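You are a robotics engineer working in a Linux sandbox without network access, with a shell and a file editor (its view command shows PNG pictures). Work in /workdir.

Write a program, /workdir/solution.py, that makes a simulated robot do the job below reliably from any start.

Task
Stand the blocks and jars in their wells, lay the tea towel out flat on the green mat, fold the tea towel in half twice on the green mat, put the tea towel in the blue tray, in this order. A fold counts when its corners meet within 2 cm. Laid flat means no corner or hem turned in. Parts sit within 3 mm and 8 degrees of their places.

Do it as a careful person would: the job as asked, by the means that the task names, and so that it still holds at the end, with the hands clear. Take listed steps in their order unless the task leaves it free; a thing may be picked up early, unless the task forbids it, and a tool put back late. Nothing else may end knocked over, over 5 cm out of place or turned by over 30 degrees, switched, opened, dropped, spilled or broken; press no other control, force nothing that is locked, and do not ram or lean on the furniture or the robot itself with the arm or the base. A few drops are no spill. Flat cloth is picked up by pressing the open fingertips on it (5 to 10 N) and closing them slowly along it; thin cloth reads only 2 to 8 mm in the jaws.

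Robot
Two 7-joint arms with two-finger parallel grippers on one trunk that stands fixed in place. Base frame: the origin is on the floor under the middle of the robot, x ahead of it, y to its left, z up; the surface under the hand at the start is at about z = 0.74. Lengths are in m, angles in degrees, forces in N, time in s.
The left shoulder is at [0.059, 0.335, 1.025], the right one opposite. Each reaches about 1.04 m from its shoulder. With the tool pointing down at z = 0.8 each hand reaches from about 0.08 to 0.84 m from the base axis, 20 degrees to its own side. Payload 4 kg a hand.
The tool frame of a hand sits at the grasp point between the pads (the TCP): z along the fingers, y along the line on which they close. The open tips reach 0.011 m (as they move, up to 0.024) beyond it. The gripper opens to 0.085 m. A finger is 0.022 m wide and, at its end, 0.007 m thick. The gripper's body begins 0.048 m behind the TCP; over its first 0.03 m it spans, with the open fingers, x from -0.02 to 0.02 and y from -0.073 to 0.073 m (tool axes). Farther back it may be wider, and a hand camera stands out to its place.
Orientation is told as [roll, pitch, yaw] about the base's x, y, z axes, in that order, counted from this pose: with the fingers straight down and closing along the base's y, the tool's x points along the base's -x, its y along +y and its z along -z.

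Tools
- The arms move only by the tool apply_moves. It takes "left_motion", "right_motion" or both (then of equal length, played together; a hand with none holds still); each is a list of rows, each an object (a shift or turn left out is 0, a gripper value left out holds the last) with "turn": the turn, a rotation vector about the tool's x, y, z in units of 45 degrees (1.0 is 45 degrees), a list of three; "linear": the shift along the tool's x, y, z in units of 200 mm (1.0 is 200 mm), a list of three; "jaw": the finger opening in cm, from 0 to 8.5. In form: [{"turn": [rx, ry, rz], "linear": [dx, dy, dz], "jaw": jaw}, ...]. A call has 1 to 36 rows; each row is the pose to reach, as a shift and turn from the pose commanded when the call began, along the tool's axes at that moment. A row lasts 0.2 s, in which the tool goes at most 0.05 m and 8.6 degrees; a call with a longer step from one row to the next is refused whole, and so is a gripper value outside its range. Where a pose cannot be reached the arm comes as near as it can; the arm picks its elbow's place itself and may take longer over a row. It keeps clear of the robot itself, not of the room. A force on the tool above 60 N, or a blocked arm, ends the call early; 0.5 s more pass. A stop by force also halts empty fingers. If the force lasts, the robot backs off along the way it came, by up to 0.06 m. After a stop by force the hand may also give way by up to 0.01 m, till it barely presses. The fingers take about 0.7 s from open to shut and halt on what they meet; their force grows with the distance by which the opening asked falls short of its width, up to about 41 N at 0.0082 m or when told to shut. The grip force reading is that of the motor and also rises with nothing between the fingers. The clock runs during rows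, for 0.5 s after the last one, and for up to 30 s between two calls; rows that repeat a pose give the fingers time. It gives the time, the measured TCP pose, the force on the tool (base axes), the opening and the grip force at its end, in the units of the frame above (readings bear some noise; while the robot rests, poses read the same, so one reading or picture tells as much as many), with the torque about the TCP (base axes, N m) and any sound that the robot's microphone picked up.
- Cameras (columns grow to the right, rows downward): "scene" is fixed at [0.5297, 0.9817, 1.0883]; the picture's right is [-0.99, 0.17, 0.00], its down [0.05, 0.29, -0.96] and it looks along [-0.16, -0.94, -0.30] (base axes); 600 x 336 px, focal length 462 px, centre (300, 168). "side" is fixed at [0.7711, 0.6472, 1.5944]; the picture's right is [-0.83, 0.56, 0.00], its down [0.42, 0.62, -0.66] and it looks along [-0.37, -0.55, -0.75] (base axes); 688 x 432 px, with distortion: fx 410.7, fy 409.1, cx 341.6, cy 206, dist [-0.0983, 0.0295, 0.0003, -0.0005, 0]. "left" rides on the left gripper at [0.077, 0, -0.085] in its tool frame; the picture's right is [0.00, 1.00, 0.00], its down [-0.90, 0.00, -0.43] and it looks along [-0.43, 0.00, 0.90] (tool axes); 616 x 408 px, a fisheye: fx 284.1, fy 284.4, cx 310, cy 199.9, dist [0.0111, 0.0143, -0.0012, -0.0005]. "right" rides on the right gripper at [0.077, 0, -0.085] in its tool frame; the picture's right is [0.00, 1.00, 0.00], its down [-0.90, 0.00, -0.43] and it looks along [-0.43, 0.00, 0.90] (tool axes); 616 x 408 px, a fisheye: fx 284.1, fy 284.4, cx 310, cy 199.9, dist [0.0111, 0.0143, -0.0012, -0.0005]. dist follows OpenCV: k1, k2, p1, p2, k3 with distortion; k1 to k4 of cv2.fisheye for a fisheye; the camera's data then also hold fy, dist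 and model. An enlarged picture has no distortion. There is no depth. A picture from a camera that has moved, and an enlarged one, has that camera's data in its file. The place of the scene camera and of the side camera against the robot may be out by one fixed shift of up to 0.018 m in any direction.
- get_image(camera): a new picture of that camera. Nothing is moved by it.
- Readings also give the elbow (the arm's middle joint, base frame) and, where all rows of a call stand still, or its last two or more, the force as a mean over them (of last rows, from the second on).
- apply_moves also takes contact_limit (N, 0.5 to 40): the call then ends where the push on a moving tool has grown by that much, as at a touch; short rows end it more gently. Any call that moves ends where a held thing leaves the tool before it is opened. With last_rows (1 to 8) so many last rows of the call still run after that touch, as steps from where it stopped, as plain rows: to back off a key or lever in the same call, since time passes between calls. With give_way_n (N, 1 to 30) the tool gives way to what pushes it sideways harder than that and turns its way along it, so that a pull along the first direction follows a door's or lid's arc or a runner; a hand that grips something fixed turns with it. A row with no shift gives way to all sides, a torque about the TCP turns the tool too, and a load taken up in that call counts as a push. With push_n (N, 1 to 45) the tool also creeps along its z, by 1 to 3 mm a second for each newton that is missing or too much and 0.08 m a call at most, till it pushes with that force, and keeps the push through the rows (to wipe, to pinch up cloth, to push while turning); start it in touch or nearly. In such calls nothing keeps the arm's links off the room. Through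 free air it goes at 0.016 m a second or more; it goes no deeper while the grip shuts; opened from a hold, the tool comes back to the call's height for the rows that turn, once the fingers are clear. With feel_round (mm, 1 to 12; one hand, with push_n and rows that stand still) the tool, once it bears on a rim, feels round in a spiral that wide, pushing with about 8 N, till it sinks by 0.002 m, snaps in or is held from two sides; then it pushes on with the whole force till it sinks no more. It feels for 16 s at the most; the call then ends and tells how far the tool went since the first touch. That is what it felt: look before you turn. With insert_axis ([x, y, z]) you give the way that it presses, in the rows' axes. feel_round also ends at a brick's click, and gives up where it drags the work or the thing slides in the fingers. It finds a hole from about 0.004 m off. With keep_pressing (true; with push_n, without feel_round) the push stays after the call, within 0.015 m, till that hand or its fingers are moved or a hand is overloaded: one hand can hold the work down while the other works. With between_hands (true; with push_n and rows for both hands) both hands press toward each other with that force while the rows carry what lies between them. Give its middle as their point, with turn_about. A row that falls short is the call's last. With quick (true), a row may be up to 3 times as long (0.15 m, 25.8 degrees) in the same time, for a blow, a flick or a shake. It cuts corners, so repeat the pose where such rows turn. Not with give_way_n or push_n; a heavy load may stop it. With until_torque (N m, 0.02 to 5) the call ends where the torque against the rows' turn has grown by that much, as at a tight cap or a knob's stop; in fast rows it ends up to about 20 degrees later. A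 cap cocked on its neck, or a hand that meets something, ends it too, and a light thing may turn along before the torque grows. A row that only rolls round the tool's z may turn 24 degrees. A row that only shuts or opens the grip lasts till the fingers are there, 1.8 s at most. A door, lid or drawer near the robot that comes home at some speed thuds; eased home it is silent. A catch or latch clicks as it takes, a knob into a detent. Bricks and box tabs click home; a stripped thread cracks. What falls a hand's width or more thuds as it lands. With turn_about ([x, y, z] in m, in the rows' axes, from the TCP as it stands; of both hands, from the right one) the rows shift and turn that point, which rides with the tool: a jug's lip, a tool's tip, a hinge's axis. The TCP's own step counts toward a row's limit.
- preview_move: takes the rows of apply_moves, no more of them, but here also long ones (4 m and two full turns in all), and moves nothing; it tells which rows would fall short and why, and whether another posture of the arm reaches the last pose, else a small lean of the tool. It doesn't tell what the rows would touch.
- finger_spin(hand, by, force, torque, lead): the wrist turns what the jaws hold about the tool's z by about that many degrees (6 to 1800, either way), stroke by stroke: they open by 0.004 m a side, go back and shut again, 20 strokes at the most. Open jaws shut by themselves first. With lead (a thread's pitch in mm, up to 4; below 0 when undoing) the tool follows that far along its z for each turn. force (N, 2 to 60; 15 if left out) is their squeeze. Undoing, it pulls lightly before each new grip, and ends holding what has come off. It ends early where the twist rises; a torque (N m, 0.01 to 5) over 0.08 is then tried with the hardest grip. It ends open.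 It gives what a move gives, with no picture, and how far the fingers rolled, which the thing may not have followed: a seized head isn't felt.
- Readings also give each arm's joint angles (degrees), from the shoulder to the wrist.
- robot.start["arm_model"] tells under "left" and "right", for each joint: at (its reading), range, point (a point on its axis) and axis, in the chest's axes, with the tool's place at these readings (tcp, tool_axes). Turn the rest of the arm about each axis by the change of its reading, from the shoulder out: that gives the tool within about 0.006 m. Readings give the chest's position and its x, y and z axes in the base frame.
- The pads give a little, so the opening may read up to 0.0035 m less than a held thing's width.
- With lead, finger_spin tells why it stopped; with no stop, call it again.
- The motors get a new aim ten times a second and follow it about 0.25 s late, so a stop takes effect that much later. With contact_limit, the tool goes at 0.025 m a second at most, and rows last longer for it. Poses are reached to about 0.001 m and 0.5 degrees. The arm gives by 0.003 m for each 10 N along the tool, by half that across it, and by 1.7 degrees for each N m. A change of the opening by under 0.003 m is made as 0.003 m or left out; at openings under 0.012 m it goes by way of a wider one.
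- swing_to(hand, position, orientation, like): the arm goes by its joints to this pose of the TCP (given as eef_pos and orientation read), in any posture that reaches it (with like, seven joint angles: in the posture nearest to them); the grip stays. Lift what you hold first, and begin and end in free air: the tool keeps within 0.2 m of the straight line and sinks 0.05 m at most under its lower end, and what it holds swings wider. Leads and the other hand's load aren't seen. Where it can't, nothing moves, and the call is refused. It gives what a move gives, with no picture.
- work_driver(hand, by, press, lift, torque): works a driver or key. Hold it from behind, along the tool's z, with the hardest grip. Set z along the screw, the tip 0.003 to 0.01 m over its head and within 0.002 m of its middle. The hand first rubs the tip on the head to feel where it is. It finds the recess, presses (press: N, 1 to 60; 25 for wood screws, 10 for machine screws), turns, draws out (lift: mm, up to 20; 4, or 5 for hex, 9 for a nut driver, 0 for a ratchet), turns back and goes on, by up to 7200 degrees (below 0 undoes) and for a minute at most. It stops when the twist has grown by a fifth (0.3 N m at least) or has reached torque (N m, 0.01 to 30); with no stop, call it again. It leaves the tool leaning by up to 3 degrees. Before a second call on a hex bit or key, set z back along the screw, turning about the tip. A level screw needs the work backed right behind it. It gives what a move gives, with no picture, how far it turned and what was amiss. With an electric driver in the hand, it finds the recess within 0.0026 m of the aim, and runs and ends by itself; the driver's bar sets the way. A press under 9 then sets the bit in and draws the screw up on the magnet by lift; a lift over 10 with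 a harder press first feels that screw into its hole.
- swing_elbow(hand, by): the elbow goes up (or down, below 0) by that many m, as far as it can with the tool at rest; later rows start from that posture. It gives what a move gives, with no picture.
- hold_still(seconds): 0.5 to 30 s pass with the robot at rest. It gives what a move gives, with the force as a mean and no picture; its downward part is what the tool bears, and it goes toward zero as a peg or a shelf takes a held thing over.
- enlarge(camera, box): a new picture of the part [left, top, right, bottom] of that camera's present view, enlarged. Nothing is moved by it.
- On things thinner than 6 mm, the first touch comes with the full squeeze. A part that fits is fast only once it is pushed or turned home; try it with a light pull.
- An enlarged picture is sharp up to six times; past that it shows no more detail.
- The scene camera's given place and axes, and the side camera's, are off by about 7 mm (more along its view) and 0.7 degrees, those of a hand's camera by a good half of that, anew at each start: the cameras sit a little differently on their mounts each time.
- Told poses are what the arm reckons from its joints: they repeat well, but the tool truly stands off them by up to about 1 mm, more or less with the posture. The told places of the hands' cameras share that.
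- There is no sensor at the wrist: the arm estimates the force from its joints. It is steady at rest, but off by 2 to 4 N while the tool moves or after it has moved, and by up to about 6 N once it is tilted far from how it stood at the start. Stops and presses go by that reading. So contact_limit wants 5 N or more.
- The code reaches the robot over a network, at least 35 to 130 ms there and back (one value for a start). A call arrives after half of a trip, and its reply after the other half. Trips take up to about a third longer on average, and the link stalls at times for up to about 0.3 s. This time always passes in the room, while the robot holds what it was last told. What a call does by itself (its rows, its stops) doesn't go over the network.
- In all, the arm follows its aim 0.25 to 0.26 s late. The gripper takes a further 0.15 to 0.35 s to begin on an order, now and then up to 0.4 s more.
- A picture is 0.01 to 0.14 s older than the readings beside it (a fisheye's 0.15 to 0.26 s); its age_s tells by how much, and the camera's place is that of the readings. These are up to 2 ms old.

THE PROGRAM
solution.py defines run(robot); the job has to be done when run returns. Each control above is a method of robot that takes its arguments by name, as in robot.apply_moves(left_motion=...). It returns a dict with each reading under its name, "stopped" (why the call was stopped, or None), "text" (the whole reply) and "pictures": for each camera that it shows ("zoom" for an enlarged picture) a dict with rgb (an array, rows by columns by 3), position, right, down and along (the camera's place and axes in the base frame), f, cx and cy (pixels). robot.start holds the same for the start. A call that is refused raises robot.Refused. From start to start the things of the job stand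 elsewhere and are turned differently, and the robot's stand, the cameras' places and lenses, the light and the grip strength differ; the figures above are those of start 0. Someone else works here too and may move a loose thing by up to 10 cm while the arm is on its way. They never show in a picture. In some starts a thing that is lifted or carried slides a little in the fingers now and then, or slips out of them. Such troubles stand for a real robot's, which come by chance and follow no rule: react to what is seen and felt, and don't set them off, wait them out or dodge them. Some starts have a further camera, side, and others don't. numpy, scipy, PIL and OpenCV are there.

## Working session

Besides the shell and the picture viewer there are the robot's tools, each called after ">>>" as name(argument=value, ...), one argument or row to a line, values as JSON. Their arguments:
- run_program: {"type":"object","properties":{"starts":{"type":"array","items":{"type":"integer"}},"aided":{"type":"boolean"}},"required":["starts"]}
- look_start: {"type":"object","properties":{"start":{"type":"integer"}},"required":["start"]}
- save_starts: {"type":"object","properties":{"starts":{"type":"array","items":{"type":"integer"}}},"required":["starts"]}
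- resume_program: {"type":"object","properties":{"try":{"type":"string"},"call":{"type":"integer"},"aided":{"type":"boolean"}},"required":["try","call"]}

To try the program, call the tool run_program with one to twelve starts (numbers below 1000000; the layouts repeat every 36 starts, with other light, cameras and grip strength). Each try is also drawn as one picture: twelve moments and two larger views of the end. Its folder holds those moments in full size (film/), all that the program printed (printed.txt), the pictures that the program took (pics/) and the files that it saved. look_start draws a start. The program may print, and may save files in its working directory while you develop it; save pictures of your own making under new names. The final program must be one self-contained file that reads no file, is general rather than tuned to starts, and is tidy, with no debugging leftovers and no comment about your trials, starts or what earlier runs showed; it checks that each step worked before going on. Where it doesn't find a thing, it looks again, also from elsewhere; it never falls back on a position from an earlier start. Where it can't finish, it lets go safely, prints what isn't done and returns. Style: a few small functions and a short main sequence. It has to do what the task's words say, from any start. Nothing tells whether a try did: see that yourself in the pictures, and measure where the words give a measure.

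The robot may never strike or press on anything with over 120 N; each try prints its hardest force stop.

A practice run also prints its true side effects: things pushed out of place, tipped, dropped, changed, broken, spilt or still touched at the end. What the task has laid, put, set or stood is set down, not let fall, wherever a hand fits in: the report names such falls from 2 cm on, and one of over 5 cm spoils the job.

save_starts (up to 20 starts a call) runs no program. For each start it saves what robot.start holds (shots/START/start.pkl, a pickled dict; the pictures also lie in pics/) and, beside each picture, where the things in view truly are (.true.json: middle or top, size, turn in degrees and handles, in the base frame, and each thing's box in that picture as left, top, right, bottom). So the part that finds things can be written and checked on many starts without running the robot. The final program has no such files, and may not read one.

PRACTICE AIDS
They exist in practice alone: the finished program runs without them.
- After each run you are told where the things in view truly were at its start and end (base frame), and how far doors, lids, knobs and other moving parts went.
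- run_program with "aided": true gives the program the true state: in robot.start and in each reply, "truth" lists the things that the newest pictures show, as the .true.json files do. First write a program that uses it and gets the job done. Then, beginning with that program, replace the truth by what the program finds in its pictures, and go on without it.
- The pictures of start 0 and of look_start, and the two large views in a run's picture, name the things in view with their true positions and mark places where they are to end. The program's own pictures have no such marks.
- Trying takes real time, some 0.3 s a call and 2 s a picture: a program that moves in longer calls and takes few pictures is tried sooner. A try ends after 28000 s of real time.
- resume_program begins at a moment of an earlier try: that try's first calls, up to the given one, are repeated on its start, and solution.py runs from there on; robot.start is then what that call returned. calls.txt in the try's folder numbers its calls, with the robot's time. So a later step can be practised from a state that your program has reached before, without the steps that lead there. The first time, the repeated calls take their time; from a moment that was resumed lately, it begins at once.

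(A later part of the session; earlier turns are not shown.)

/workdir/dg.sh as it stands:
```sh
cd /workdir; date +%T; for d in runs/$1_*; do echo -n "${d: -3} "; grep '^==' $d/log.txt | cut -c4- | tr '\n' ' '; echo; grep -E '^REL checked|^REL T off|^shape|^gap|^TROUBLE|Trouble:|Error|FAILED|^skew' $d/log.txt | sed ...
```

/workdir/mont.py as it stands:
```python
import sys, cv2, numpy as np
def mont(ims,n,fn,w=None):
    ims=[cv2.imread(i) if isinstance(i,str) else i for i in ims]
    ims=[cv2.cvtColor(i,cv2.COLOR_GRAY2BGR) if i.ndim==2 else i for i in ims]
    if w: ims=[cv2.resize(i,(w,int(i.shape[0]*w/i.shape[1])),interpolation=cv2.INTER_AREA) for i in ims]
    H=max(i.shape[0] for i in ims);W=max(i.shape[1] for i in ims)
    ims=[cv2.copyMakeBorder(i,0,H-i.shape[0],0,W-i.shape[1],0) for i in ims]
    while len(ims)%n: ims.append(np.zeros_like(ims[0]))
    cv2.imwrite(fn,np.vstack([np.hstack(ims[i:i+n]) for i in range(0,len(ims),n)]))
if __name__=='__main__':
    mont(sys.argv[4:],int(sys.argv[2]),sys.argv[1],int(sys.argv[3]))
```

>>> run_program(
  starts=[248,249,250,251,252,253,254,255,256,257,258,259],
  aided=true,
)

```text
start 248: the program ran to its end; ended at 378 s after 193 calls; force stops 0; side effects: none; picture: runs/084_start248/film.png
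truly, at the start (base frame, m): round printing block middle [0.468, 0.435, 0.769], turned -90.0 degrees; square printing block middle [0.341, 0.568, 0.769], turned 105.0 degrees; oblong printing block middle [0.42, 0.576, 0.769], turned -180.0 degrees; three-sided printing block middle [0.405, 0.429, 0.769], turned -29.0 degrees; six-sided printing block middle [0.463, 0.557, 0.769], turned -78.0 degrees; ink jar middle [0.45, 0.495, 0.77], turned 154.0 degrees; ink jar middle [0.316, 0.496, 0.752], turned 93.0 degrees; tea towel middle [0.513, 0.132, 0.759], its own corners [[0.535, -0.007, 0.741], [0.578, 0.121, 0.741], [0.445, 0.214, 0.741], [0.431, 0.088, 0.743]], 27% lying open; green mat top [0.503, 0.12, 0.74], turned -90.0 degrees; linen tray top [0.439, -0.227, 0.744], turned -87.0 degrees; printing set board middle [0.513, 0.495, 0.748], turned -90.0 degrees; printing block holder middle [0.598, 0.495, 0.758], turned -90.0 degrees; blue tray middle [0.439, -0.227, 0.755], turned -87.0 degrees
truly, at the end (base frame, m): round printing block middle [0.468, 0.435, 0.769], turned -90.0 degrees; square printing block middle [0.341, 0.568, 0.769], turned 105.0 degrees; oblong printing block middle [0.42, 0.576, 0.769], turned -180.0 degrees; three-sided printing block middle [0.405, 0.429, 0.769], turned -29.0 degrees; six-sided printing block middle [0.463, 0.557, 0.769], turned -78.0 degrees; ink jar middle [0.45, 0.495, 0.77], turned 154.0 degrees; ink jar middle [0.316, 0.496, 0.752], turned 93.0 degrees; tea towel middle [0.445, -0.235, 0.748], its own corners [[0.371, -0.132, 0.757], [0.359, -0.135, 0.75], [0.359, -0.134, 0.748], [0.37, -0.132, 0.746]], 26% lying open; green mat top [0.503, 0.12, 0.74], turned -90.0 degrees; linen tray top [0.439,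 -0.227, 0.744], turned -87.0 degrees; printing set board middle [0.513, 0.495, 0.748], turned -90.0 degrees; printing block holder middle [0.598, 0.495, 0.758], turned -90.0 degrees; blue tray middle [0.439, -0.227, 0.755], turned -87.0 degrees

start 249: the program ran to its end; ended at 377 s after 194 calls; force stops 0; side effects: none; picture: runs/084_start249/film.png
truly, at the start (base frame, m): round printing block middle [0.483, 0.288, 0.765], turned 69.0 degrees; square printing block middle [0.385, 0.481, 0.769], turned -114.0 degrees; oblong printing block middle [0.473, 0.395, 0.769], turned -82.0 degrees; three-sided printing block middle [0.376, 0.308, 0.769], turned -167.0 degrees; six-sided printing block middle [0.463, 0.457, 0.769], turned -78.0 degrees; ink jar middle [0.418, 0.395, 0.77], turned -90.0 degrees; ink jar middle [0.365, 0.395, 0.77], turned -90.0 degrees; tea towel middle [0.469, 0.108, 0.762], its own corners [[0.491, -0.036, 0.741], [0.529, 0.124, 0.741], [0.395, 0.206, 0.741], [0.418, 0.057, 0.742]], 22% lying open; green mat top [0.503, 0.02, 0.74], turned -90.0 degrees; linen tray top [0.423, -0.388, 0.744], turned -91.0 degrees; printing set board middle [0.513, 0.395, 0.748], turned -90.0 degrees; printing block holder middle [0.598, 0.395, 0.758], turned -90.0 degrees
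truly, at the end (base frame, m): round printing block middle [0.483, 0.288, 0.765], turned 69.0 degrees; square printing block middle [0.385, 0.481, 0.769], turned -114.0 degrees; oblong printing block middle [0.473, 0.395, 0.769], turned -82.0 degrees; three-sided printing block middle [0.376, 0.308, 0.769], turned -167.0 degrees; six-sided printing block middle [0.463, 0.457, 0.769], turned -78.0 degrees; ink jar middle [0.418, 0.395, 0.77], turned -90.0 degrees; ink jar middle [0.365, 0.395, 0.77], turned -90.0 degrees; tea towel middle [0.428, -0.399, 0.749], its own corners [[0.359, -0.289, 0.755], [0.348, -0.293, 0.748], [0.349, -0.292, 0.746], [0.357, -0.292, 0.745]], 26% lying open; green mat top [0.503, 0.02, 0.74], turned -90.0 degrees; linen tray top [0.423, -0.388, 0.744], turned -91.0 degrees; printing set board middle [0.513, 0.395, 0.748], turned -90.0 degrees; blue tray middle [0.423, -0.388, 0.755], turned -91.0 degrees; printing block holder middle [0.598, 0.395, 0.758], turned -90.0 degrees

start 250: the program ran to its end; ended at 593 s after 284 calls; force stops 0; side effects: none; picture: runs/084_start250/film.png
truly, at the start (base frame, m): round printing block middle [0.46, 0.406, 0.769], turned 15.0 degrees; square printing block middle [0.346, 0.589, 0.769], turned 149.0 degrees; oblong printing block middle [0.457, 0.5, 0.769], turned 167.0 degrees; three-sided printing block middle [0.367, 0.418, 0.769], turned -64.0 degrees; six-sided printing block middle [0.463, 0.557, 0.769], turned -78.0 degrees; ink jar middle [0.418, 0.495, 0.77], turned -90.0 degrees; ink jar middle [0.411, 0.564, 0.77], turned 39.0 degrees; tea towel middle [0.522, 0.139, 0.761], its own corners [[0.524, -0.001, 0.741], [0.582, 0.121, 0.742],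 [0.472, 0.247, 0.741], [0.503, 0.066, 0.777]], 23% lying open; green mat top [0.503, 0.12, 0.74], turned -90.0 degrees; linen tray top [0.437, -0.259, 0.744], turned -90.0 degrees; printing set board middle [0.513, 0.495, 0.748], turned -90.0 degrees; printing block holder middle [0.598, 0.495, 0.758], turned -90.0 degrees; blue tray middle [0.437, -0.259, 0.755], turned -90.0 degrees
truly, at the end (base frame, m): round printing block middle [0.46, 0.406, 0.769], turned 15.0 degrees; square printing block middle [0.346, 0.589, 0.769], turned 149.0 degrees; oblong printing block middle [0.457, 0.5, 0.769], turned 167.0 degrees; three-sided printing block middle [0.367, 0.418, 0.769], turned -64.0 degrees; six-sided printing block middle [0.463, 0.557, 0.769], turned -78.0 degrees; ink jar middle [0.418, 0.495, 0.77], turned -90.0 degrees; ink jar middle [0.411, 0.564, 0.77], turned 39.0 degrees; tea towel middle [0.498, 0.103, 0.742], its own corners [[0.336, -0.112, 0.746], [0.34, 0.327, 0.741], [0.656, 0.329, 0.745], [0.644, -0.119, 0.743]], 99% lying open; green mat top [0.503, 0.12, 0.74], turned -90.0 degrees; linen tray top [0.437, -0.259, 0.744], turned -90.0 degrees; blue tray middle [0.437, -0.259, 0.755], turned -90.0 degrees; purple t-shirt middle [0.51, -0.78, 0.762], its own corners (two of the hem, then the upper outer ends) [[0.459, -0.803, 0.743], [0.514, -0.774, 0.742], [0.542, -0.842, 0.741], [0.466, -0.665, 0.741]], the middle of its top edge [0.555, -0.745, 0.742], 22% lying open

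start 251: the program ran to its end; ended at 391 s after 197 calls; force stops 0; side effects: none; picture: runs/084_start251/film.png
truly, at the start (base frame, m): round printing block middle [0.368, 0.385, 0.769], turned -90.0 degrees; square printing block middle [0.254, 0.523, 0.769], turned 44.0 degrees; oblong printing block middle [0.373, 0.445, 0.769], turned -82.0 degrees; three-sided printing block middle [0.26, 0.367, 0.769], turned -54.0 degrees; six-sided printing block middle [0.346, 0.531, 0.769], turned -37.0 degrees; ink jar middle [0.318, 0.445, 0.77], turned -90.0 degrees; ink jar middle [0.265, 0.445, 0.77], turned -90.0 degrees; tea towel middle [0.393, 0.086, 0.759], its own corners [[0.43, -0.038, 0.741], [0.459, 0.116, 0.741], [0.321, 0.171, 0.741], [0.36, -0.006, 0.744]], 27% lying open; green mat top [0.403, 0.07, 0.74], turned -90.0 degrees; linen tray top [0.337, -0.287, 0.744], turned -92.0 degrees; printing set board middle [0.413, 0.445, 0.748], turned -90.0 degrees; printing block holder middle [0.498, 0.445, 0.758], turned -90.0 degrees
truly, at the end (base frame, m): round printing block middle [0.368, 0.385, 0.769], turned -90.0 degrees; square printing block middle [0.254, 0.523, 0.769], turned 44.0 degrees; oblong printing block middle [0.373, 0.445, 0.769], turned -82.0 degrees; three-sided printing block middle [0.26, 0.367, 0.769], turned -54.0 degrees; six-sided printing block middle [0.346, 0.531, 0.769], turned -37.0 degrees; ink jar middle [0.318, 0.445, 0.77], turned -90.0 degrees; ink jar middle [0.265, 0.445, 0.77], turned -90.0 degrees; tea towel middle [0.353, -0.282, 0.748], its own corners [[0.29, -0.167, 0.75], [0.281, -0.168, 0.746], [0.284, -0.172, 0.745], [0.292, -0.17, 0.745]], 26% lying open; green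 mat top [0.403, 0.07, 0.74], turned -90.0 degrees; linen tray top [0.337, -0.287, 0.744], turned -92.0 degrees; printing block holder middle [0.498, 0.445, 0.758], turned -90.0 degrees; printing set board middle [0.413, 0.445, 0.748], turned -90.0 degrees; blue tray middle [0.337, -0.287, 0.755], turned -92.0 degrees

start 252: the program ran to its end; ended at 570 s after 277 calls; force stops 0; side effects: none; picture: runs/084_start252/film.png
truly, at the start (base frame, m): round printing block middle [0.477, 0.361, 0.769], turned 76.0 degrees; square printing block middle [0.401, 0.518, 0.769], turned 77.0 degrees; oblong printing block middle [0.473, 0.445, 0.769], turned -82.0 degrees; three-sided printing block middle [0.382, 0.391, 0.769], turned -40.0 degrees; six-sided printing block middle [0.463, 0.507, 0.769], turned -78.0 degrees; ink jar middle [0.418, 0.445, 0.77], turned -90.0 degrees; ink jar middle [0.371, 0.456, 0.77], turned -80.0 degrees; tea towel middle [0.538, 0.082, 0.761], its own corners [[0.566, -0.049, 0.741], [0.603, 0.098, 0.741], [0.464, 0.17, 0.741], [0.493, 0.039, 0.741]], 24% lying open; green mat top [0.503, 0.07, 0.74], turned -90.0 degrees; linen tray top [0.437, -0.334, 0.744], turned -88.0 degrees; printing set board middle [0.513, 0.445, 0.748], turned -90.0 degrees; printing block holder middle [0.598, 0.445, 0.758], turned -90.0 degrees; blue tray middle [0.437, -0.334, 0.755], turned -88.0 degrees
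truly, at the end (base frame, m): round printing block middle [0.477, 0.361, 0.769], turned 76.0 degrees; square printing block middle [0.401, 0.518, 0.769], turned 77.0 degrees; oblong printing block middle [0.473, 0.445, 0.769], turned -82.0 degrees; three-sided printing block middle [0.382, 0.391, 0.769], turned -40.0 degrees; six-sided printing block middle [0.463, 0.507, 0.769], turned -78.0 degrees; ink jar middle [0.418, 0.445, 0.77], turned -90.0 degrees; ink jar middle [0.371, 0.456, 0.77], turned -80.0 degrees; tea towel middle [0.44, -0.338, 0.749], its own corners [[0.363, -0.243, 0.756], [0.357, -0.234, 0.747], [0.355, -0.237, 0.746], [0.361, -0.232, 0.745]], 25% lying open; green mat top [0.503, 0.07, 0.74], turned -90.0 degrees; linen tray top [0.437, -0.334, 0.744], turned -88.0 degrees; printing set board middle [0.513, 0.445, 0.748], turned -90.0 degrees; printing block holder middle [0.598, 0.445, 0.758], turned -90.0 degrees; blue tray middle [0.437, -0.334, 0.755], turned -88.0 degrees

start 253: the program ran to its end; ended at 425 s after 214 calls; force stops 0; side effects: none; picture: runs/084_start253/film.png
truly, at the start (base frame, m): round printing block middle [0.368, 0.435, 0.769], turned -90.0 degrees; square printing block middle [0.224, 0.579, 0.764], turned 111.0 degrees; oblong printing block middle [0.315, 0.454, 0.769], turned -106.0 degrees; three-sided printing block middle [0.251, 0.422, 0.769], turned 173.0 degrees; six-sided printing block middle [0.335, 0.606, 0.764], turned -56.0 degrees; ink jar middle [0.349, 0.543, 0.77], turned -133.0 degrees; ink jar middle [0.272, 0.51, 0.77], turned 5.0 degrees; tea towel middle [0.428, 0.127, 0.759], its own corners [[0.486, -0.002, 0.741], [0.491, 0.15, 0.742], [0.338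, 0.188, 0.741], [0.368, 0.06, 0.745]], 25% lying open; green mat top [0.403, 0.12, 0.74], turned -90.0 degrees; linen tray top [0.331, -0.222, 0.744], turned -93.0 degrees; printing block holder middle [0.498, 0.495, 0.758], turned -90.0 degrees; printing set board middle [0.413, 0.495, 0.748], turned -90.0 degrees; blue tray middle [0.331, -0.222, 0.755], turned -93.0 degrees
truly, at the end (base frame, m): round printing block middle [0.368, 0.436, 0.769], turned -90.0 degrees; square printing block middle [0.224, 0.579, 0.764], turned 112.0 degrees; oblong printing block middle [0.315, 0.455, 0.769], turned -106.0 degrees; three-sided printing block middle [0.251, 0.423, 0.769], turned 173.0 degrees; six-sided printing block middle [0.335, 0.607, 0.764], turned -57.0 degrees; ink jar middle [0.349, 0.544, 0.77], turned -133.0 degrees; ink jar middle [0.272, 0.511, 0.77], turned 5.0 degrees; tea towel middle [0.341, -0.225, 0.749], its own corners [[0.261, -0.14, 0.755], [0.261, -0.122, 0.751], [0.264, -0.121, 0.746], [0.297, -0.099, 0.771]], 26% lying open; green mat top [0.403, 0.12, 0.74], turned -90.0 degrees; linen tray top [0.335, -0.236, 0.744], turned -91.0 degrees; printing block holder middle [0.498, 0.495, 0.758], turned -90.0 degrees; printing set board middle [0.413, 0.496, 0.748], turned -90.0 degrees; blue tray middle [0.335, -0.236, 0.755], turned -91.0 degrees; purple t-shirt middle [0.41, -0.78, 0.762], its own corners (two of the hem, then the upper outer ends) [[0.359, -0.803, 0.743], [0.414, -0.774, 0.742], [0.442, -0.842, 0.741], [0.366, -0.665, 0.741]], the middle of its top edge [0.455, -0.745, 0.742], 22% lying open

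start 254: the program ran to its end; ended at 526 s after 256 calls; force stops 0; side effects: none; picture: runs/084_start254/film.png
truly, at the start (base frame, m): round printing block middle [0.525, 0.304, 0.769], turned 104.0 degrees; square printing block middle [0.399, 0.502, 0.766], turned -121.0 degrees; oblong printing block middle [0.523, 0.395, 0.769], turned -82.0 degrees; three-sided printing block middle [0.452, 0.339, 0.769], turned 39.0 degrees; six-sided printing block middle [0.491, 0.505, 0.765], turned -72.0 degrees; ink jar middle [0.546, 0.44, 0.77], turned -177.0 degrees; ink jar middle [0.415, 0.395, 0.77], turned -90.0 degrees; tea towel middle [0.536, 0.034, 0.762], its own corners [[0.577, -0.087, 0.741], [0.58, 0.077, 0.741], [0.445, 0.108, 0.741], [0.5, -0.067, 0.741]], 23% lying open; green mat top [0.553, 0.02, 0.74], turned -90.0 degrees; linen tray top [0.486, -0.359, 0.744], turned -94.0 degrees; printing set board middle [0.563, 0.395, 0.748], turned -90.0 degrees; printing block holder middle [0.648, 0.395, 0.758], turned -90.0 degrees; blue tray middle [0.486, -0.359, 0.755], turned -94.0 degrees
truly, at the end (base frame, m): round printing block middle [0.525, 0.304, 0.769], turned 104.0 degrees; square printing block middle [0.399, 0.502, 0.766], turned -121.0 degrees; oblong printing block middle [0.523, 0.395, 0.769], turned -82.0 degrees; three-sided printing block middle [0.452, 0.339, 0.769], turned 39.0 degrees; six-sided printing block middle [0.491, 0.505, 0.765], turned -72.0 degrees; ink jar middle [0.546, 0.44, 0.77], turned -177.0 degrees; ink jar middle [0.415, 0.395, 0.77], turned -90.0 degrees; tea towel middle [0.495, -0.367, 0.75], its own corners [[0.425, -0.262, 0.757], [0.424, -0.251, 0.755], [0.426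, -0.256, 0.745], [0.447, -0.273, 0.747]], 25% lying open; green mat top [0.553, 0.02, 0.74], turned -90.0 degrees; linen tray top [0.486, -0.359, 0.744], turned -94.0 degrees; printing set board middle [0.563, 0.395, 0.748], turned -90.0 degrees; blue tray middle [0.486, -0.359, 0.755], turned -94.0 degrees; printing block holder middle [0.648, 0.395, 0.758], turned -90.0 degrees

start 255: the program ran to its end; ended at 386 s after 202 calls; force stops 0; side effects: none; picture: runs/084_start255/film.png
truly, at the start (base frame, m): round printing block middle [0.373, 0.353, 0.769], turned 171.0 degrees; square printing block middle [0.318, 0.538, 0.769], turned -166.0 degrees; oblong printing block middle [0.373, 0.445, 0.769], turned -82.0 degrees; three-sided printing block middle [0.282, 0.392, 0.769], turned -40.0 degrees; six-sided printing block middle [0.386, 0.538, 0.769], turned -64.0 degrees; ink jar middle [0.318, 0.445, 0.77], turned -90.0 degrees; ink jar middle [0.265, 0.445, 0.77], turned -90.0 degrees; tea towel middle [0.449, 0.057, 0.759], its own corners [[0.467, -0.078, 0.741], [0.512, 0.065, 0.741], [0.387, 0.152, 0.741], [0.38, -0.001, 0.743]], 26% lying open; green mat top [0.403, 0.07, 0.74], turned -90.0 degrees; linen tray top [0.343, -0.33, 0.744], turned -87.0 degrees; printing block holder middle [0.498, 0.445, 0.758], turned -90.0 degrees; printing set board middle [0.413, 0.445, 0.748], turned -90.0 degrees; blue tray middle [0.343, -0.33, 0.755], turned -87.0 degrees
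truly, at the end (base frame, m): round printing block middle [0.373, 0.353, 0.769], turned 171.0 degrees; square printing block middle [0.318, 0.538, 0.769], turned -166.0 degrees; oblong printing block middle [0.373, 0.445, 0.769], turned -82.0 degrees; three-sided printing block middle [0.282, 0.392, 0.769], turned -40.0 degrees; six-sided printing block middle [0.386, 0.538, 0.769], turned -64.0 degrees; ink jar middle [0.318, 0.445, 0.77], turned -90.0 degrees; ink jar middle [0.265, 0.445, 0.77], turned -90.0 degrees; tea towel middle [0.352, -0.337, 0.748], its own corners [[0.276, -0.232, 0.753], [0.265, -0.235, 0.749], [0.267, -0.237, 0.747], [0.272, -0.235, 0.745]], 26% lying open; green mat top [0.403, 0.07, 0.74], turned -90.0 degrees; linen tray top [0.343, -0.33, 0.744], turned -87.0 degrees; printing block holder middle [0.498, 0.445, 0.758], turned -90.0 degrees; printing set board middle [0.413, 0.445, 0.748], turned -90.0 degrees; blue tray middle [0.343, -0.33, 0.755], turned -87.0 degrees

start 256: the program ran to its end; ended at 1078 s after 517 calls; force stops 0; side effects: none; picture: runs/084_start256/film.png
truly, at the start (base frame, m): round printing block middle [0.394, 0.331, 0.769], turned -90.0 degrees; square printing block middle [0.242, 0.48, 0.769], turned -112.0 degrees; oblong printing block middle [0.373, 0.395, 0.769], turned -82.0 degrees; three-sided printing block middle [0.273, 0.334, 0.769], turned -85.0 degrees; six-sided printing block middle [0.386, 0.456, 0.769], turned -7.0 degrees; ink jar middle [0.348, 0.268, 0.752], turned -177.0 degrees; ink jar middle [0.324, 0.442, 0.77], turned 127.0 degrees; tea towel middle [0.469, 0.083, 0.76], its own corners [[0.474, -0.05, 0.741], [0.528, 0.093, 0.742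], [0.4, 0.171, 0.741], [0.475, 0.005, 0.781]], 23% lying open; green mat top [0.403, 0.02, 0.74], turned -90.0 degrees; linen tray top [0.345, -0.342, 0.744], turned -94.0 degrees; printing block holder middle [0.498, 0.395, 0.758], turned -90.0 degrees; printing set board middle [0.413, 0.395, 0.748], turned -90.0 degrees
truly, at the end (base frame, m): round printing block middle [0.394, 0.331, 0.769], turned -90.0 degrees; square printing block middle [0.242, 0.48, 0.769], turned -112.0 degrees; oblong printing block middle [0.373, 0.395, 0.769], turned -82.0 degrees; three-sided printing block middle [0.273, 0.334, 0.769], turned -85.0 degrees; six-sided printing block middle [0.386, 0.456, 0.769], turned -7.0 degrees; ink jar middle [0.442, 0.273, 0.752], turned 3.0 degrees; ink jar middle [0.324, 0.442, 0.77], turned 127.0 degrees; tea towel middle [0.472, 0.05, 0.742], its own corners [[0.628, -0.179, 0.745], [0.627, 0.276, 0.746], [0.32, 0.277, 0.741], [0.316, -0.172, 0.741]], 98% lying open; green mat top [0.403, 0.02, 0.74], turned -90.0 degrees; linen tray top [0.346, -0.346, 0.744], turned -93.0 degrees; blue tray middle [0.346, -0.346, 0.755], turned -93.0 degrees; printing block holder middle [0.498, 0.395, 0.758], turned -90.0 degrees; printing set board middle [0.413, 0.395, 0.748], turned -90.0 degrees

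start 257: the program ran to its end; ended at 329 s after 163 calls; force stops 0; side effects: none; picture: runs/084_start257/film.png
truly, at the start (base frame, m): round printing block middle [0.396, 0.359, 0.769], turned -44.0 degrees; square printing block middle [0.299, 0.51, 0.769], turned 18.0 degrees; oblong printing block middle [0.366, 0.459, 0.769], turned 167.0 degrees; three-sided printing block middle [0.298, 0.304, 0.757], turned -6.0 degrees; six-sided printing block middle [0.364, 0.52, 0.769], turned -21.0 degrees; ink jar middle [0.432, 0.5, 0.77], turned -25.0 degrees; ink jar middle [0.315, 0.445, 0.77], turned -90.0 degrees; tea towel middle [0.496, 0.106, 0.759], its own corners [[0.502, -0.041, 0.741], [0.563, 0.095, 0.741], [0.438, 0.203, 0.741], [0.43, 0.089, 0.741]], 25% lying open; green mat top [0.453, 0.07, 0.74], turned -90.0 degrees; linen tray top [0.383, -0.332, 0.744], turned -89.0 degrees; printing set board middle [0.463, 0.445, 0.748], turned -90.0 degrees; printing block holder middle [0.548, 0.445, 0.758], turned -90.0 degrees; blue tray middle [0.383, -0.332, 0.755], turned -89.0 degrees
truly, at the end (base frame, m): round printing block middle [0.396, 0.359, 0.769], turned -44.0 degrees; square printing block middle [0.299, 0.51, 0.769], turned 18.0 degrees; oblong printing block middle [0.366, 0.459, 0.769], turned 167.0 degrees; three-sided printing block middle [0.29, 0.323, 0.757], turned -35.0 degrees; six-sided printing block middle [0.364, 0.52, 0.769], turned -21.0 degrees; ink jar middle [0.432, 0.5, 0.77], turned -25.0 degrees; ink jar middle [0.315, 0.445, 0.77], turned -90.0 degrees; tea towel middle [0.472, -0.012, 0.742], its own corners [[0.634, 0.096, 0.741], [0.63, 0.099, 0.742], [0.311, 0.098,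 0.744], [0.316, 0.097, 0.741]], 51% lying open; green mat top [0.453, 0.07, 0.74], turned -90.0 degrees; linen tray top [0.383, -0.332, 0.744], turned -89.0 degrees; blue tray middle [0.383, -0.332, 0.755], turned -89.0 degrees; printing set board middle [0.463, 0.445, 0.748], turned -90.0 degrees; printing block holder middle [0.548, 0.445, 0.758], turned -90.0 degrees

start 258: the program ran to its end; ended at 427 s after 213 calls; force stops 0; side effects: none; picture: runs/084_start258/film.png
truly, at the start (base frame, m): round printing block middle [0.468, 0.435, 0.769], turned -90.0 degrees; square printing block middle [0.341, 0.483, 0.769], turned 20.0 degrees; oblong printing block middle [0.473, 0.495, 0.769], turned -82.0 degrees; three-sided printing block middle [0.434, 0.366, 0.749], turned -140.0 degrees; six-sided printing block middle [0.485, 0.551, 0.769], turned -111.0 degrees; ink jar middle [0.418, 0.495, 0.77], turned -90.0 degrees; ink jar middle [0.391, 0.446, 0.77], turned -95.0 degrees; tea towel middle [0.496, 0.223, 0.758], its own corners [[0.543, 0.087, 0.741], [0.544, 0.256, 0.741], [0.411, 0.294, 0.741], [0.456, 0.173, 0.743]], 24% lying open; green mat top [0.503, 0.12, 0.74], turned -90.0 degrees; linen tray top [0.436, -0.343, 0.744], turned -90.0 degrees; printing set board middle [0.513, 0.495, 0.748], turned -90.0 degrees; printing block holder middle [0.598, 0.495, 0.758], turned -90.0 degrees
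truly, at the end (base frame, m): round printing block middle [0.468, 0.435, 0.769], turned -90.0 degrees; square printing block middle [0.341, 0.483, 0.769], turned 20.0 degrees; oblong printing block middle [0.473, 0.495, 0.769], turned -82.0 degrees; three-sided printing block middle [0.434, 0.366, 0.749], turned -140.0 degrees; six-sided printing block middle [0.485, 0.551, 0.769], turned -111.0 degrees; ink jar middle [0.418, 0.495, 0.77], turned -90.0 degrees; ink jar middle [0.391, 0.446, 0.77], turned -95.0 degrees; tea towel middle [0.437, -0.35, 0.748], its own corners [[0.352, -0.264, 0.755], [0.346, -0.258, 0.753], [0.352, -0.241, 0.753], [0.356, -0.241, 0.746]], 27% lying open; green mat top [0.503, 0.12, 0.74], turned -90.0 degrees; linen tray top [0.436, -0.343, 0.744], turned -90.0 degrees; printing set board middle [0.513, 0.495, 0.748], turned -90.0 degrees; printing block holder middle [0.598, 0.495, 0.758], turned -90.0 degrees; blue tray middle [0.436, -0.343, 0.755], turned -90.0 degrees

start 259: the program ran to its end; ended at 356 s after 183 calls; force stops 0; side effects: none; picture: runs/084_start259/film.png
truly, at the start (base frame, m): round printing block middle [0.457, 0.418, 0.769], turned -142.0 degrees; square printing block middle [0.378, 0.557, 0.769], turned -70.0 degrees; oblong printing block middle [0.473, 0.495, 0.769], turned -82.0 degrees; three-sided printing block middle [0.396, 0.446, 0.769], turned 175.0 degrees; six-sided printing block middle [0.463, 0.557, 0.769], turned -78.0 degrees; ink jar middle [0.362, 0.375, 0.752], turned 0.0 degrees; ink jar middle [0.391, 0.494, 0.77], turned -126.0 degrees; tea towel middle [0.542, 0.165, 0.76], its own corners [[0.561, 0.021, 0.741], [0.602, 0.187, 0.741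], [0.487, 0.256, 0.741], [0.476, 0.145, 0.741]], 26% lying open; green mat top [0.503, 0.12, 0.74], turned -90.0 degrees; linen tray top [0.436, -0.308, 0.744], turned -90.0 degrees; printing set board middle [0.513, 0.495, 0.748], turned -90.0 degrees; printing block holder middle [0.598, 0.495, 0.758], turned -90.0 degrees; blue tray middle [0.436, -0.308, 0.755], turned -90.0 degrees
truly, at the end (base frame, m): round printing block middle [0.457, 0.421, 0.769], turned -142.0 degrees; square printing block middle [0.379, 0.561, 0.769], turned -71.0 degrees; oblong printing block middle [0.474, 0.498, 0.769], turned -83.0 degrees; three-sided printing block middle [0.397, 0.45, 0.769], turned 174.0 degrees; six-sided printing block middle [0.464, 0.56, 0.769], turned -79.0 degrees; ink jar middle [0.362, 0.384, 0.752], turned -1.0 degrees; ink jar middle [0.392, 0.498, 0.77], turned -126.0 degrees; tea towel middle [0.447, -0.312, 0.749], its own corners [[0.374, -0.206, 0.755], [0.365, -0.208, 0.759], [0.367, -0.209, 0.754], [0.375, -0.208, 0.747]], 25% lying open; green mat top [0.503, 0.12, 0.74], turned -90.0 degrees; linen tray top [0.436, -0.308, 0.744], turned -90.0 degrees; printing set board middle [0.514, 0.498, 0.748], turned -91.0 degrees; printing block holder middle [0.599, 0.496, 0.758], turned -91.0 degrees; blue tray middle [0.436, -0.308, 0.755], turned -90.0 degrees
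```

```bash
cd /workdir && bash dg.sh 084; grep -H '^chew\|^shear' runs/084_*/log.txt | sed 's/runs.084_start//;s/.log.txt//' | tr '\n' ';'
```

```text
08:47:42
248 PARTS pull slide slide FLAT FOLD1 FOLD2 DONE 
   checked [[163 -2 0] [154 6 3] [-163 0 4] [-153 -4 1]] at [487 176] spread 326 shape [6.3 14.4] [4 2 15 9] 1 skew -0.3
   checked [[120 -52 3] [-44 14 4] [-44 21 3] [-34 16 0]] at [368 157] spread 180 shape [11 6] [1 11 9 4] 1 gap [6.8 3.3]
   T off [[6 1 16] [-6 -2 9] [-6 -1 7] [5 1 5]] at [365 -133] spread 15 shape [9.8 1.6] [7 11 10 4] 1 gap [0.9 9]
 [1.0, 2.0]  [0.0, -0.0] 
249 PARTS pull slide slide FLAT FOLD1 FOLD2 DONE 
   checked [[162 0 1] [155 1 9] [-162 3 2] [-156 -3 0]] at [491 95] spread 324 shape [7 10] [1 5 6 4] 1 skew -0.2
   checked [[6 3 12] [-6 2 3] [-4 1 2] [2 -5 0]] at [328 98] spread 15 shape [10.9 8.6] [4 11 7 4] 1 gap [3.5 8.3]
   T off [[6 2 14] [-5 -2 7] [-4 0 5] [4 0 4]] at [353 -292] spread 14 shape [10 6] [4 15 6 6] 1 gap [3.3 9.8]
 [1.0, -1.0]  [0.0, 0.0] 
250 PARTS pull relay wipe slide miss wipe slide miss turn lay slide slide relay wipe 
   ValueError: max() iterable argument is empty
251 PARTS pull slide slide FLAT FOLD1 FOLD2 
   checked [[161 -4 3] [154 2 5] [-162 2 4] [-154 0 1]] at [425 110] spread 323 shape [7 13] [1 4 7 5] 1 skew -0.4
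   checked [[0 -1 5] [-6 3 2] [0 0 1] [7 -3 0]] at [266 112] spread 14 shape [7.5 10] [8 7 6 6] 1 gap [2.5 5.6]
   T off [[3 2 9] [-6 1 5] [-3 -3 4] [5 -1 4]] at [287 -169] spread 11
   TROUBLE the towel does not lie folded in the tray
   <run_path>.Trouble: the towel does not lie folded in the tray
 [-1.0, -1.0]  [0.0, 0.0] 
252 PARTS pull lay relay slide turn relay slide FLAT FOLD1 FOLD2 DONE 
   checked [[161 -4 0] [156 3 3] [-160 2 1] [-156 -1 0]] at [492 96] spread 321 shape [6 11] [1 4 5 5] 1 skew -0.1
   checked [[6 1 11] [-3 3 1] [-4 0 2] [0 -3 0]] at [334 96] spread 14 shape [9.6 6] [7 10 6 5] 1 gap [3.4 8.6]
   T off [[4 -6 15] [-2 2 6] [-4 0 5] [2 4 4]] at [359 -236] spread 16 shape [8 3.1] [8 10 13 8] 1 gap [7.3 6.9]
 [0.0, -0.0]  [0.0, -0.0] 
253 PARTS pull relay slide FLAT FOLD1 FOLD2 
   checked [[159 -2 0] [157 2 3] [-161 0 1] [-156 0 0]] at [423 181] spread 320 shape [5.8 7.3] [4 2 2 4] 1 skew 0
   checked [[4 -2 10] [-2 4 8] [-4 -2 1] [2 0 0]] at [258 180] spread 12 shape [8.8 7.4] [2 5 7 7] 1 gap [6.3 8.7]
   T off [[-10 -20 14] [-10 -2 10] [-7 0 5] [26 22 30]] at [271 -120] spread 57
   TROUBLE the towel does not lie folded in the tray
   <run_path>.Trouble: the towel does not lie folded in the tray
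 [0.0, 0.0]  [0.0, -1.0] 
254 PARTS pull lay relay lay slide slide slide FLAT FOLD1 FOLD2 DONE 
   checked [[157 1 2] [153 8 2] [-165 5 0] [-144 -13 3]] at [546 91] spread 322 shape [4.8 13] [1 2 6 7] 1 skew -0.2
   checked [[2 6 11] [-8 10 16] [-8 0 0] [14 -16 2]] at [382 92] spread 37 shape [14 13] [11 11 7 2] 1 gap [7.3 14.5]
   T off [[-6 -2 16] [-6 10 14] [-4 4 4] [16 -12 6]] at [430 -260] spread 33 shape [14.6 6.2] [11 18 11 2] 1 gap [10.5 4.1]
 [0.0, -0.0]  [0.0, -0.0] 
255 PARTS pull slide slide FLAT FOLD1 FOLD2 DONE 
   checked [[158 -1 0] [156 2 6] [-160 1 2] [-156 -1 0]] at [426 96] spread 318 shape [7.6 10.8] [1 4 5 6] 1 skew 0.3
   checked [[6 3 8] [-4 4 4] [-3 -3 2] [2 -4 0]] at [272 99] spread 12 shape [7.4 7.4] [3 6 6 3] 1 gap [4.4 7.3]
   T off [[6 3 12] [-5 0 8] [-3 -2 6] [2 0 4]] at [270 -235] spread 12 shape [11 6.1] [5 7 10 6] 1 gap [3.4 10.1]
 [0.0, -2.0]  [-1.0, 0.0] 
256 PARTS pull lay lay lay lay lay lay lay pull lay lay lay lay lay lay lay pull lay lay lay 
   TROUBLE the towel does not lie flat
   <run_path>.Trouble: the towel does not lie flat
257 PARTS pull slide lay slide FLAT 
   checked [[161 -2 0] [157 2 1] [-162 0 3] [-157 0 0]] at [473 98] spread 323 shape [204.9 122.9] [205 54 107 4] 1.3
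   TROUBLE the corners of a fold do not meet
   <run_path>.Trouble: the corners of a fold do not meet
258 PARTS pull relay slide slide FLAT FOLD1 FOLD2 DONE 
   checked [[159 -2 0] [159 2 4] [-159 1 7] [-158 -2 1]] at [491 96] spread 318 shape [9 11] [1 2 4 6] 1 skew -359.7
   checked [[8 0 11] [-3 3 9] [-3 1 3] [-2 -4 1]] at [339 98] spread 15 shape [8.3 8.4] [1 7 5 4] 1 gap [5.5 12.8]
   T off [[0 -13 14] [-6 -7 12] [0 10 12] [4 10 5]] at [352 -251] spread 25 shape [9.2 16.8] [10 15 16 11] 1 gap [21.3 8.5]
 [2.0, -1.0]  [0.0, -0.0] 
259 PARTS pull slide FLAT FOLD1 FOLD2 DONE 
   checked [[160 0 1] [156 4 2] [-160 0 13] [-156 -4 2]] at [492 94] spread 319 shape [9.6 12] [6 1 5 6] 1 skew 359.6
   checked [[4 2 10] [-5 2 13] [-3 0 7] [4 -5 2]] at [327 95] spread 16 shape [14.2 8.1] [4 6 9 6] 1 gap [4.3 10.7]
   T off [[4 2 14] [-5 0 18] [-3 -1 13] [5 0 6]] at [370 -208] spread 16 shape [16 4] [10 12 5 7] 1 gap [0 10.7]
 [0.0, 0.0]  [-1.0, 0.0] 
248:shear -10.9501;249:shear -11.9669;250:chew right 10.8 10.8;250:chew right 10.8 10.8;250:chew right 10.8 10.8;250:chew right 10.0 10.0;250:chew right 10.0 10.0;250:chew right 10.0 10.0;251:shear -11.0001;252:shear 9.5239;252:shear -3.821;252:chew right 11.5 4.4;253:shear -5.3687;253:chew right 10.9 10.5;253:chew right 10.5 10.9;253:chew right 10.9 10.9;253:chew right 10.9 9.7;253:chew right 9.7 9.4;254:shear -6.2876;255:shear -9.0982;255:chew left 11.2 11.6;255:chew left 11.6 12.0;255:chew left 12.0 12.0;257:shear -6.0077;258:shear -4.5591;259:shear -7.9198;259:chew right 10.1 6.2;
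```

```bash
cd /workdir; tail -8 runs/084_start250/log.txt | cut -c1-200; grep -E '^(SEE|==)' runs/084_start250/log.txt | cut -c1-130; grep -E '^(REL|chew|behind|==)' runs/084_start{248,253}/log.txt | cut -d/ -f2- | sed 's/084_start//;s/.log.txt//' | cut -c1-140 | grep -v 'PARTS\|slide\|pull'; grep '^F1' runs/084_*/log.txt | grep pinched | sed 's/runs.084_start//;s/.log.txt//'; ls runs/084_start253/ | tr '\n' ' '
```

```text
  File "solution.py", line 1754, in flatten
    action()
    ~~~~~~^^
  File "solution.py", line 1738, in <lambda>
    return "slide", lambda: self.slide(max(hems, key=lambda hem: hem.fault + max(map(np.linalg.norm, self.shifts_for(hem)))))
                                       ~~~^^^^^^^^^^^^^^^^^^^^^^^^^^^^^^^^^^^^^^^^^^^^^^^^^^^^^^^^^^^^^^^^^^^^^^^^^^^^^^^^^^
ValueError: max() iterable argument is empty

== PARTS
SEE 33 area 0.23 tips [1.01, 0.04, 0.51, 1.01, 0.01, 0.1, -0.07] motifs 2 hems [] 
SEE 44 area 0.23 tips [0.0, -0.17, 0.57] motifs 0 hems [] cut
SEE 60 area 0.56 tips [1.15, 1.08, 0.0, 0.31] motifs 8 hems [] cut
SEE 78 area 0.89 tips [0.5, 0.5, 1.15, 0.5] motifs 15 hems [(44, 382), (35, 415)] 
== pull
SEE 105 area 0.93 tips [-0.23, 1.15, 1.15, 0.5] motifs 15 hems [(34, 450), (41, 414)] 
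== relay
SEE 116 area 0.92 tips [-0.47, 0.58, 1.15, 1.15, 0.5] motifs 15 hems [(36, 425), (42, 414)] 
== wipe
SEE 130 area 0.94 tips [-0.05, 1.15, 1.15, 0.5] motifs 15 hems [(33, 445), (37, 418)] 
== slide
SEE 141 area 0.94 tips [-0.07, 1.15, 1.15, 0.5] motifs 15 hems [(34, 445), (37, 419)] 
== miss
SEE 152 area 0.92 tips [0.31, 1.15, 1.15, 0.5] motifs 15 hems [(36, 431), (39, 417)] 
== wipe
SEE 166 area 0.93 tips [0.5, 1.15, 1.15, 0.5] motifs 15 hems [(35, 430), (36, 419)] 
== slide
SEE 177 area 0.93 tips [0.5, 1.15, 1.15, 0.5] motifs 15 hems [(36, 429), (37, 419)] 
== miss
SEE 204 area 0.73 tips [0.91, 1.15, 0.91, 0.36] motifs 12 hems [] 
== turn
SEE 225 area 0.93 tips [0.15, 0.82, 1.15, 1.15, 0.27] motifs 14 hems [(29, 420), (25, 427)] 
== lay
SEE 239 area 0.93 tips [0.07, 0.83, 1.15, 1.15, 0.24] motifs 14 hems [(27, 419), (25, 428)] 
== slide
SEE 253 area 0.94 tips [-0.01, 0.82, 1.15, 1.15, 0.42] motifs 14 hems [(27, 420), (24, 428)] 
== slide
SEE 273 area 0.93 tips [0.19, 0.82, 1.15, 1.15] motifs 13 hems [(35, 421), (28, 434)] 
== relay
SEE 284 area 0.99 tips [1.09, 1.15, 1.15, 1.14] motifs 16 hems [] 
== wipe
248:== FLAT
248:REL checked [[163 -2 0] [154 6 3] [-163 0 4] [-153 -4 1]] at [487, 176] spread 326 w 84.7 35.3
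248:== FOLD1
248:REL pinched [[142 -3 0] [142 1 28] [-146 3 4] [-136 -2 1]] at [472, 173] spread 289 w 8.0 3.5
248:behind left 77 0 0.0077
248:behind right 77 0 0.0032
248:REL down [[115 -50 8] [-13 16 40] [-56 20 4] [-47 14 1]] at [380, 158] spread 185 w 7.7 3.2
248:REL open [[124 -51 10] [-43 17 7] [-45 20 4] [-36 15 1]] at [369, 157] spread 183 w 80.1 80.5
248:REL off [[124 -51 10] [-43 17 7] [-45 20 4] [-36 15 1]] at [369, 157] spread 183 w 80.1 80.5
248:REL ironed [[120 -52 3] [-44 14 4] [-44 21 3] [-34 16 0]] at [368, 157] spread 180 w 53.2 53.9
248:REL checked [[120 -52 3] [-44 14 4] [-44 21 3] [-34 16 0]] at [368, 157] spread 180 w 85.1 53.9
248:== FOLD2
248:REL T pinched [[120 -50 2] [-44 14 4] [-44 20 3] [-34 15 0]] at [368, 158] spread 178 w 85.1 7.3
248:REL T rim [[111 -20 13] [-40 5 4] [-40 9 3] [-30 6 0]] at [386, -3] spread 154 w 85.1 7.3
248:REL T down [[6 1 16] [-6 -1 9] [-6 0 7] [5 1 5]] at [364, -138] spread 15 w 85.1 7.3
248:REL T off [[6 1 16] [-6 -2 9] [-6 -1 7] [5 1 5]] at [365, -133] spread 15 w 85.1 66.1
248:== DONE
253:== relay
253:== FLAT
253:REL checked [[159 -2 0] [157 2 3] [-161 0 1] [-156 0 0]] at [423, 181] spread 320 w 85.0 34.7
253:== FOLD1
253:chew right 10.9 10.5
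253:chew right 10.5 10.9
253:chew right 10.9 10.9
253:REL pinched [[138 -4 8] [142 1 17] [-142 1 1] [-138 1 0]] at [406, 179] spread 284 w 9.4 10.9
253:behind left 77 0 0.0086
253:behind right 77 0 0.0105
253:REL down [[19 -2 19] [24 3 28] [-24 -1 2] [-19 -1 0]] at [284, 180] spread 55 w 8.6 10.5
253:REL open [[7 -1 14] [-2 3 15] [-5 -1 1] [0 0 0]] at [261, 179] spread 18 w 80.3 80.3
253:REL off [[7 -1 14] [-2 3 15] [-5 -1 1] [0 0 0]] at [261, 179] spread 18 w 80.3 80.3
253:REL ironed [[4 -2 10] [-2 4 8] [-4 -2 1] [2 0 0]] at [258, 180] spread 12 w 53.0 53.4
253:REL checked [[4 -2 10] [-2 4 8] [-4 -2 1] [2 0 0]] at [258, 180] spread 12 w 85.0 53.4
253:== FOLD2
253:chew right 10.9 9.7
253:chew right 9.7 9.4
253:REL T pinched [[4 -2 10] [-2 3 8] [-4 -1 1] [2 -1 0]] at [258, 190] spread 12 w 85.0 9.4
253:REL T rim [[3 -7 10] [-3 3 7] [-3 2 1] [2 2 0]] at [266, 64] spread 14 w 85.0 8.6
253:REL T down [[-10 -20 14] [-10 -2 11] [-8 0 6] [26 22 30]] at [270, -121] spread 58 w 85.0 8.6
253:REL T off [[-10 -20 14] [-10 -2 10] [-7 0 5] [26 22 30]] at [271, -120] spread 57 w 85.0 66.3
248:F1 pinched [11 212 -23] [8 -208 -24] w1.8 g44 | [-10 207 -25] [-11 -210 -26] w2.4 g44
249:F1 pinched [8 210 -19] [8 -209 -26] w2.8 g10 | [-13 211 -26] [-14 -209 -26] w2.4 g41
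251:F1 pinched [17 208 -20] [16 -209 -24] w2.8 g12 | [-11 208 -24] [-13 -209 -25] w2.8 g15
252:F1 pinched [9 209 -25] [9 -208 -26] w2.3 g35 | [-9 209 -26] [-11 -211 -26] w2.3 g35
253:F1 pinched [15 209 -24] [14 -208 -25] w2.3 g24 | [-16 208 -25] [-14 -210 -25] w2.7 g7
254:F1 pinched [7 212 -26] [12 -207 -26] w2.4 g31 | [-16 207 -27] [8 -194 -27] w2.8 g11
255:F1 pinched [18 208 -23] [11 -210 -24] w3.2 g4 | [-9 207 -24] [-14 -210 -24] w2.9 g8
257:F1 pinched [14 209 -24] [15 -210 -24] w3.1 g4 | [-15 207 -22] [-15 -211 -24] w3.6 g5
258:F1 pinched [7 209 -25] [9 -208 -26] w3.7 g6 | [-14 206 -19] [-11 -213 -25] w2.2 g38
259:F1 pinched [14 210 -26] [7 -209 -26] w2.7 g7 | [-4 204 -14] [-13 -210 -26] w2.7 g7
b156.jpg b157.jpg calls.txt film film.png log.txt pics printed.txt s124.jpg s125.jpg s128.jpg s154.jpg s159.jpg s161.jpg s163.jpg s174.jpg s195.jpg s199.jpg s202.jpg s205.jpg solution.py t033.jpg t046.jpg t062.jpg t080.jpg t101.jpg t115.jpg t139.jpg t180.jpg t211.jpg y0.jpg y1.jpg 
```

```bash
cd /workdir && ls runs/084_start248/*.jpg | xargs -n1 basename | tr '\n' ' '; cd runs/084_start248; python3 ../../mont.py ../../v/m.png 4 430 $(ls s1[3-9]*.jpg t1[5-9]*.jpg | sort -k1.2 | tail -12)
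```

```text
b142.jpg b143.jpg s116.jpg s117.jpg s120.jpg s140.jpg s145.jpg s147.jpg s149.jpg s160.jpg s177.jpg s181.jpg s184.jpg s187.jpg t033.jpg t045.jpg t061.jpg t079.jpg t093.jpg t107.jpg t131.jpg t166.jpg t193.jpg y0.jpg y1.jpg 
```

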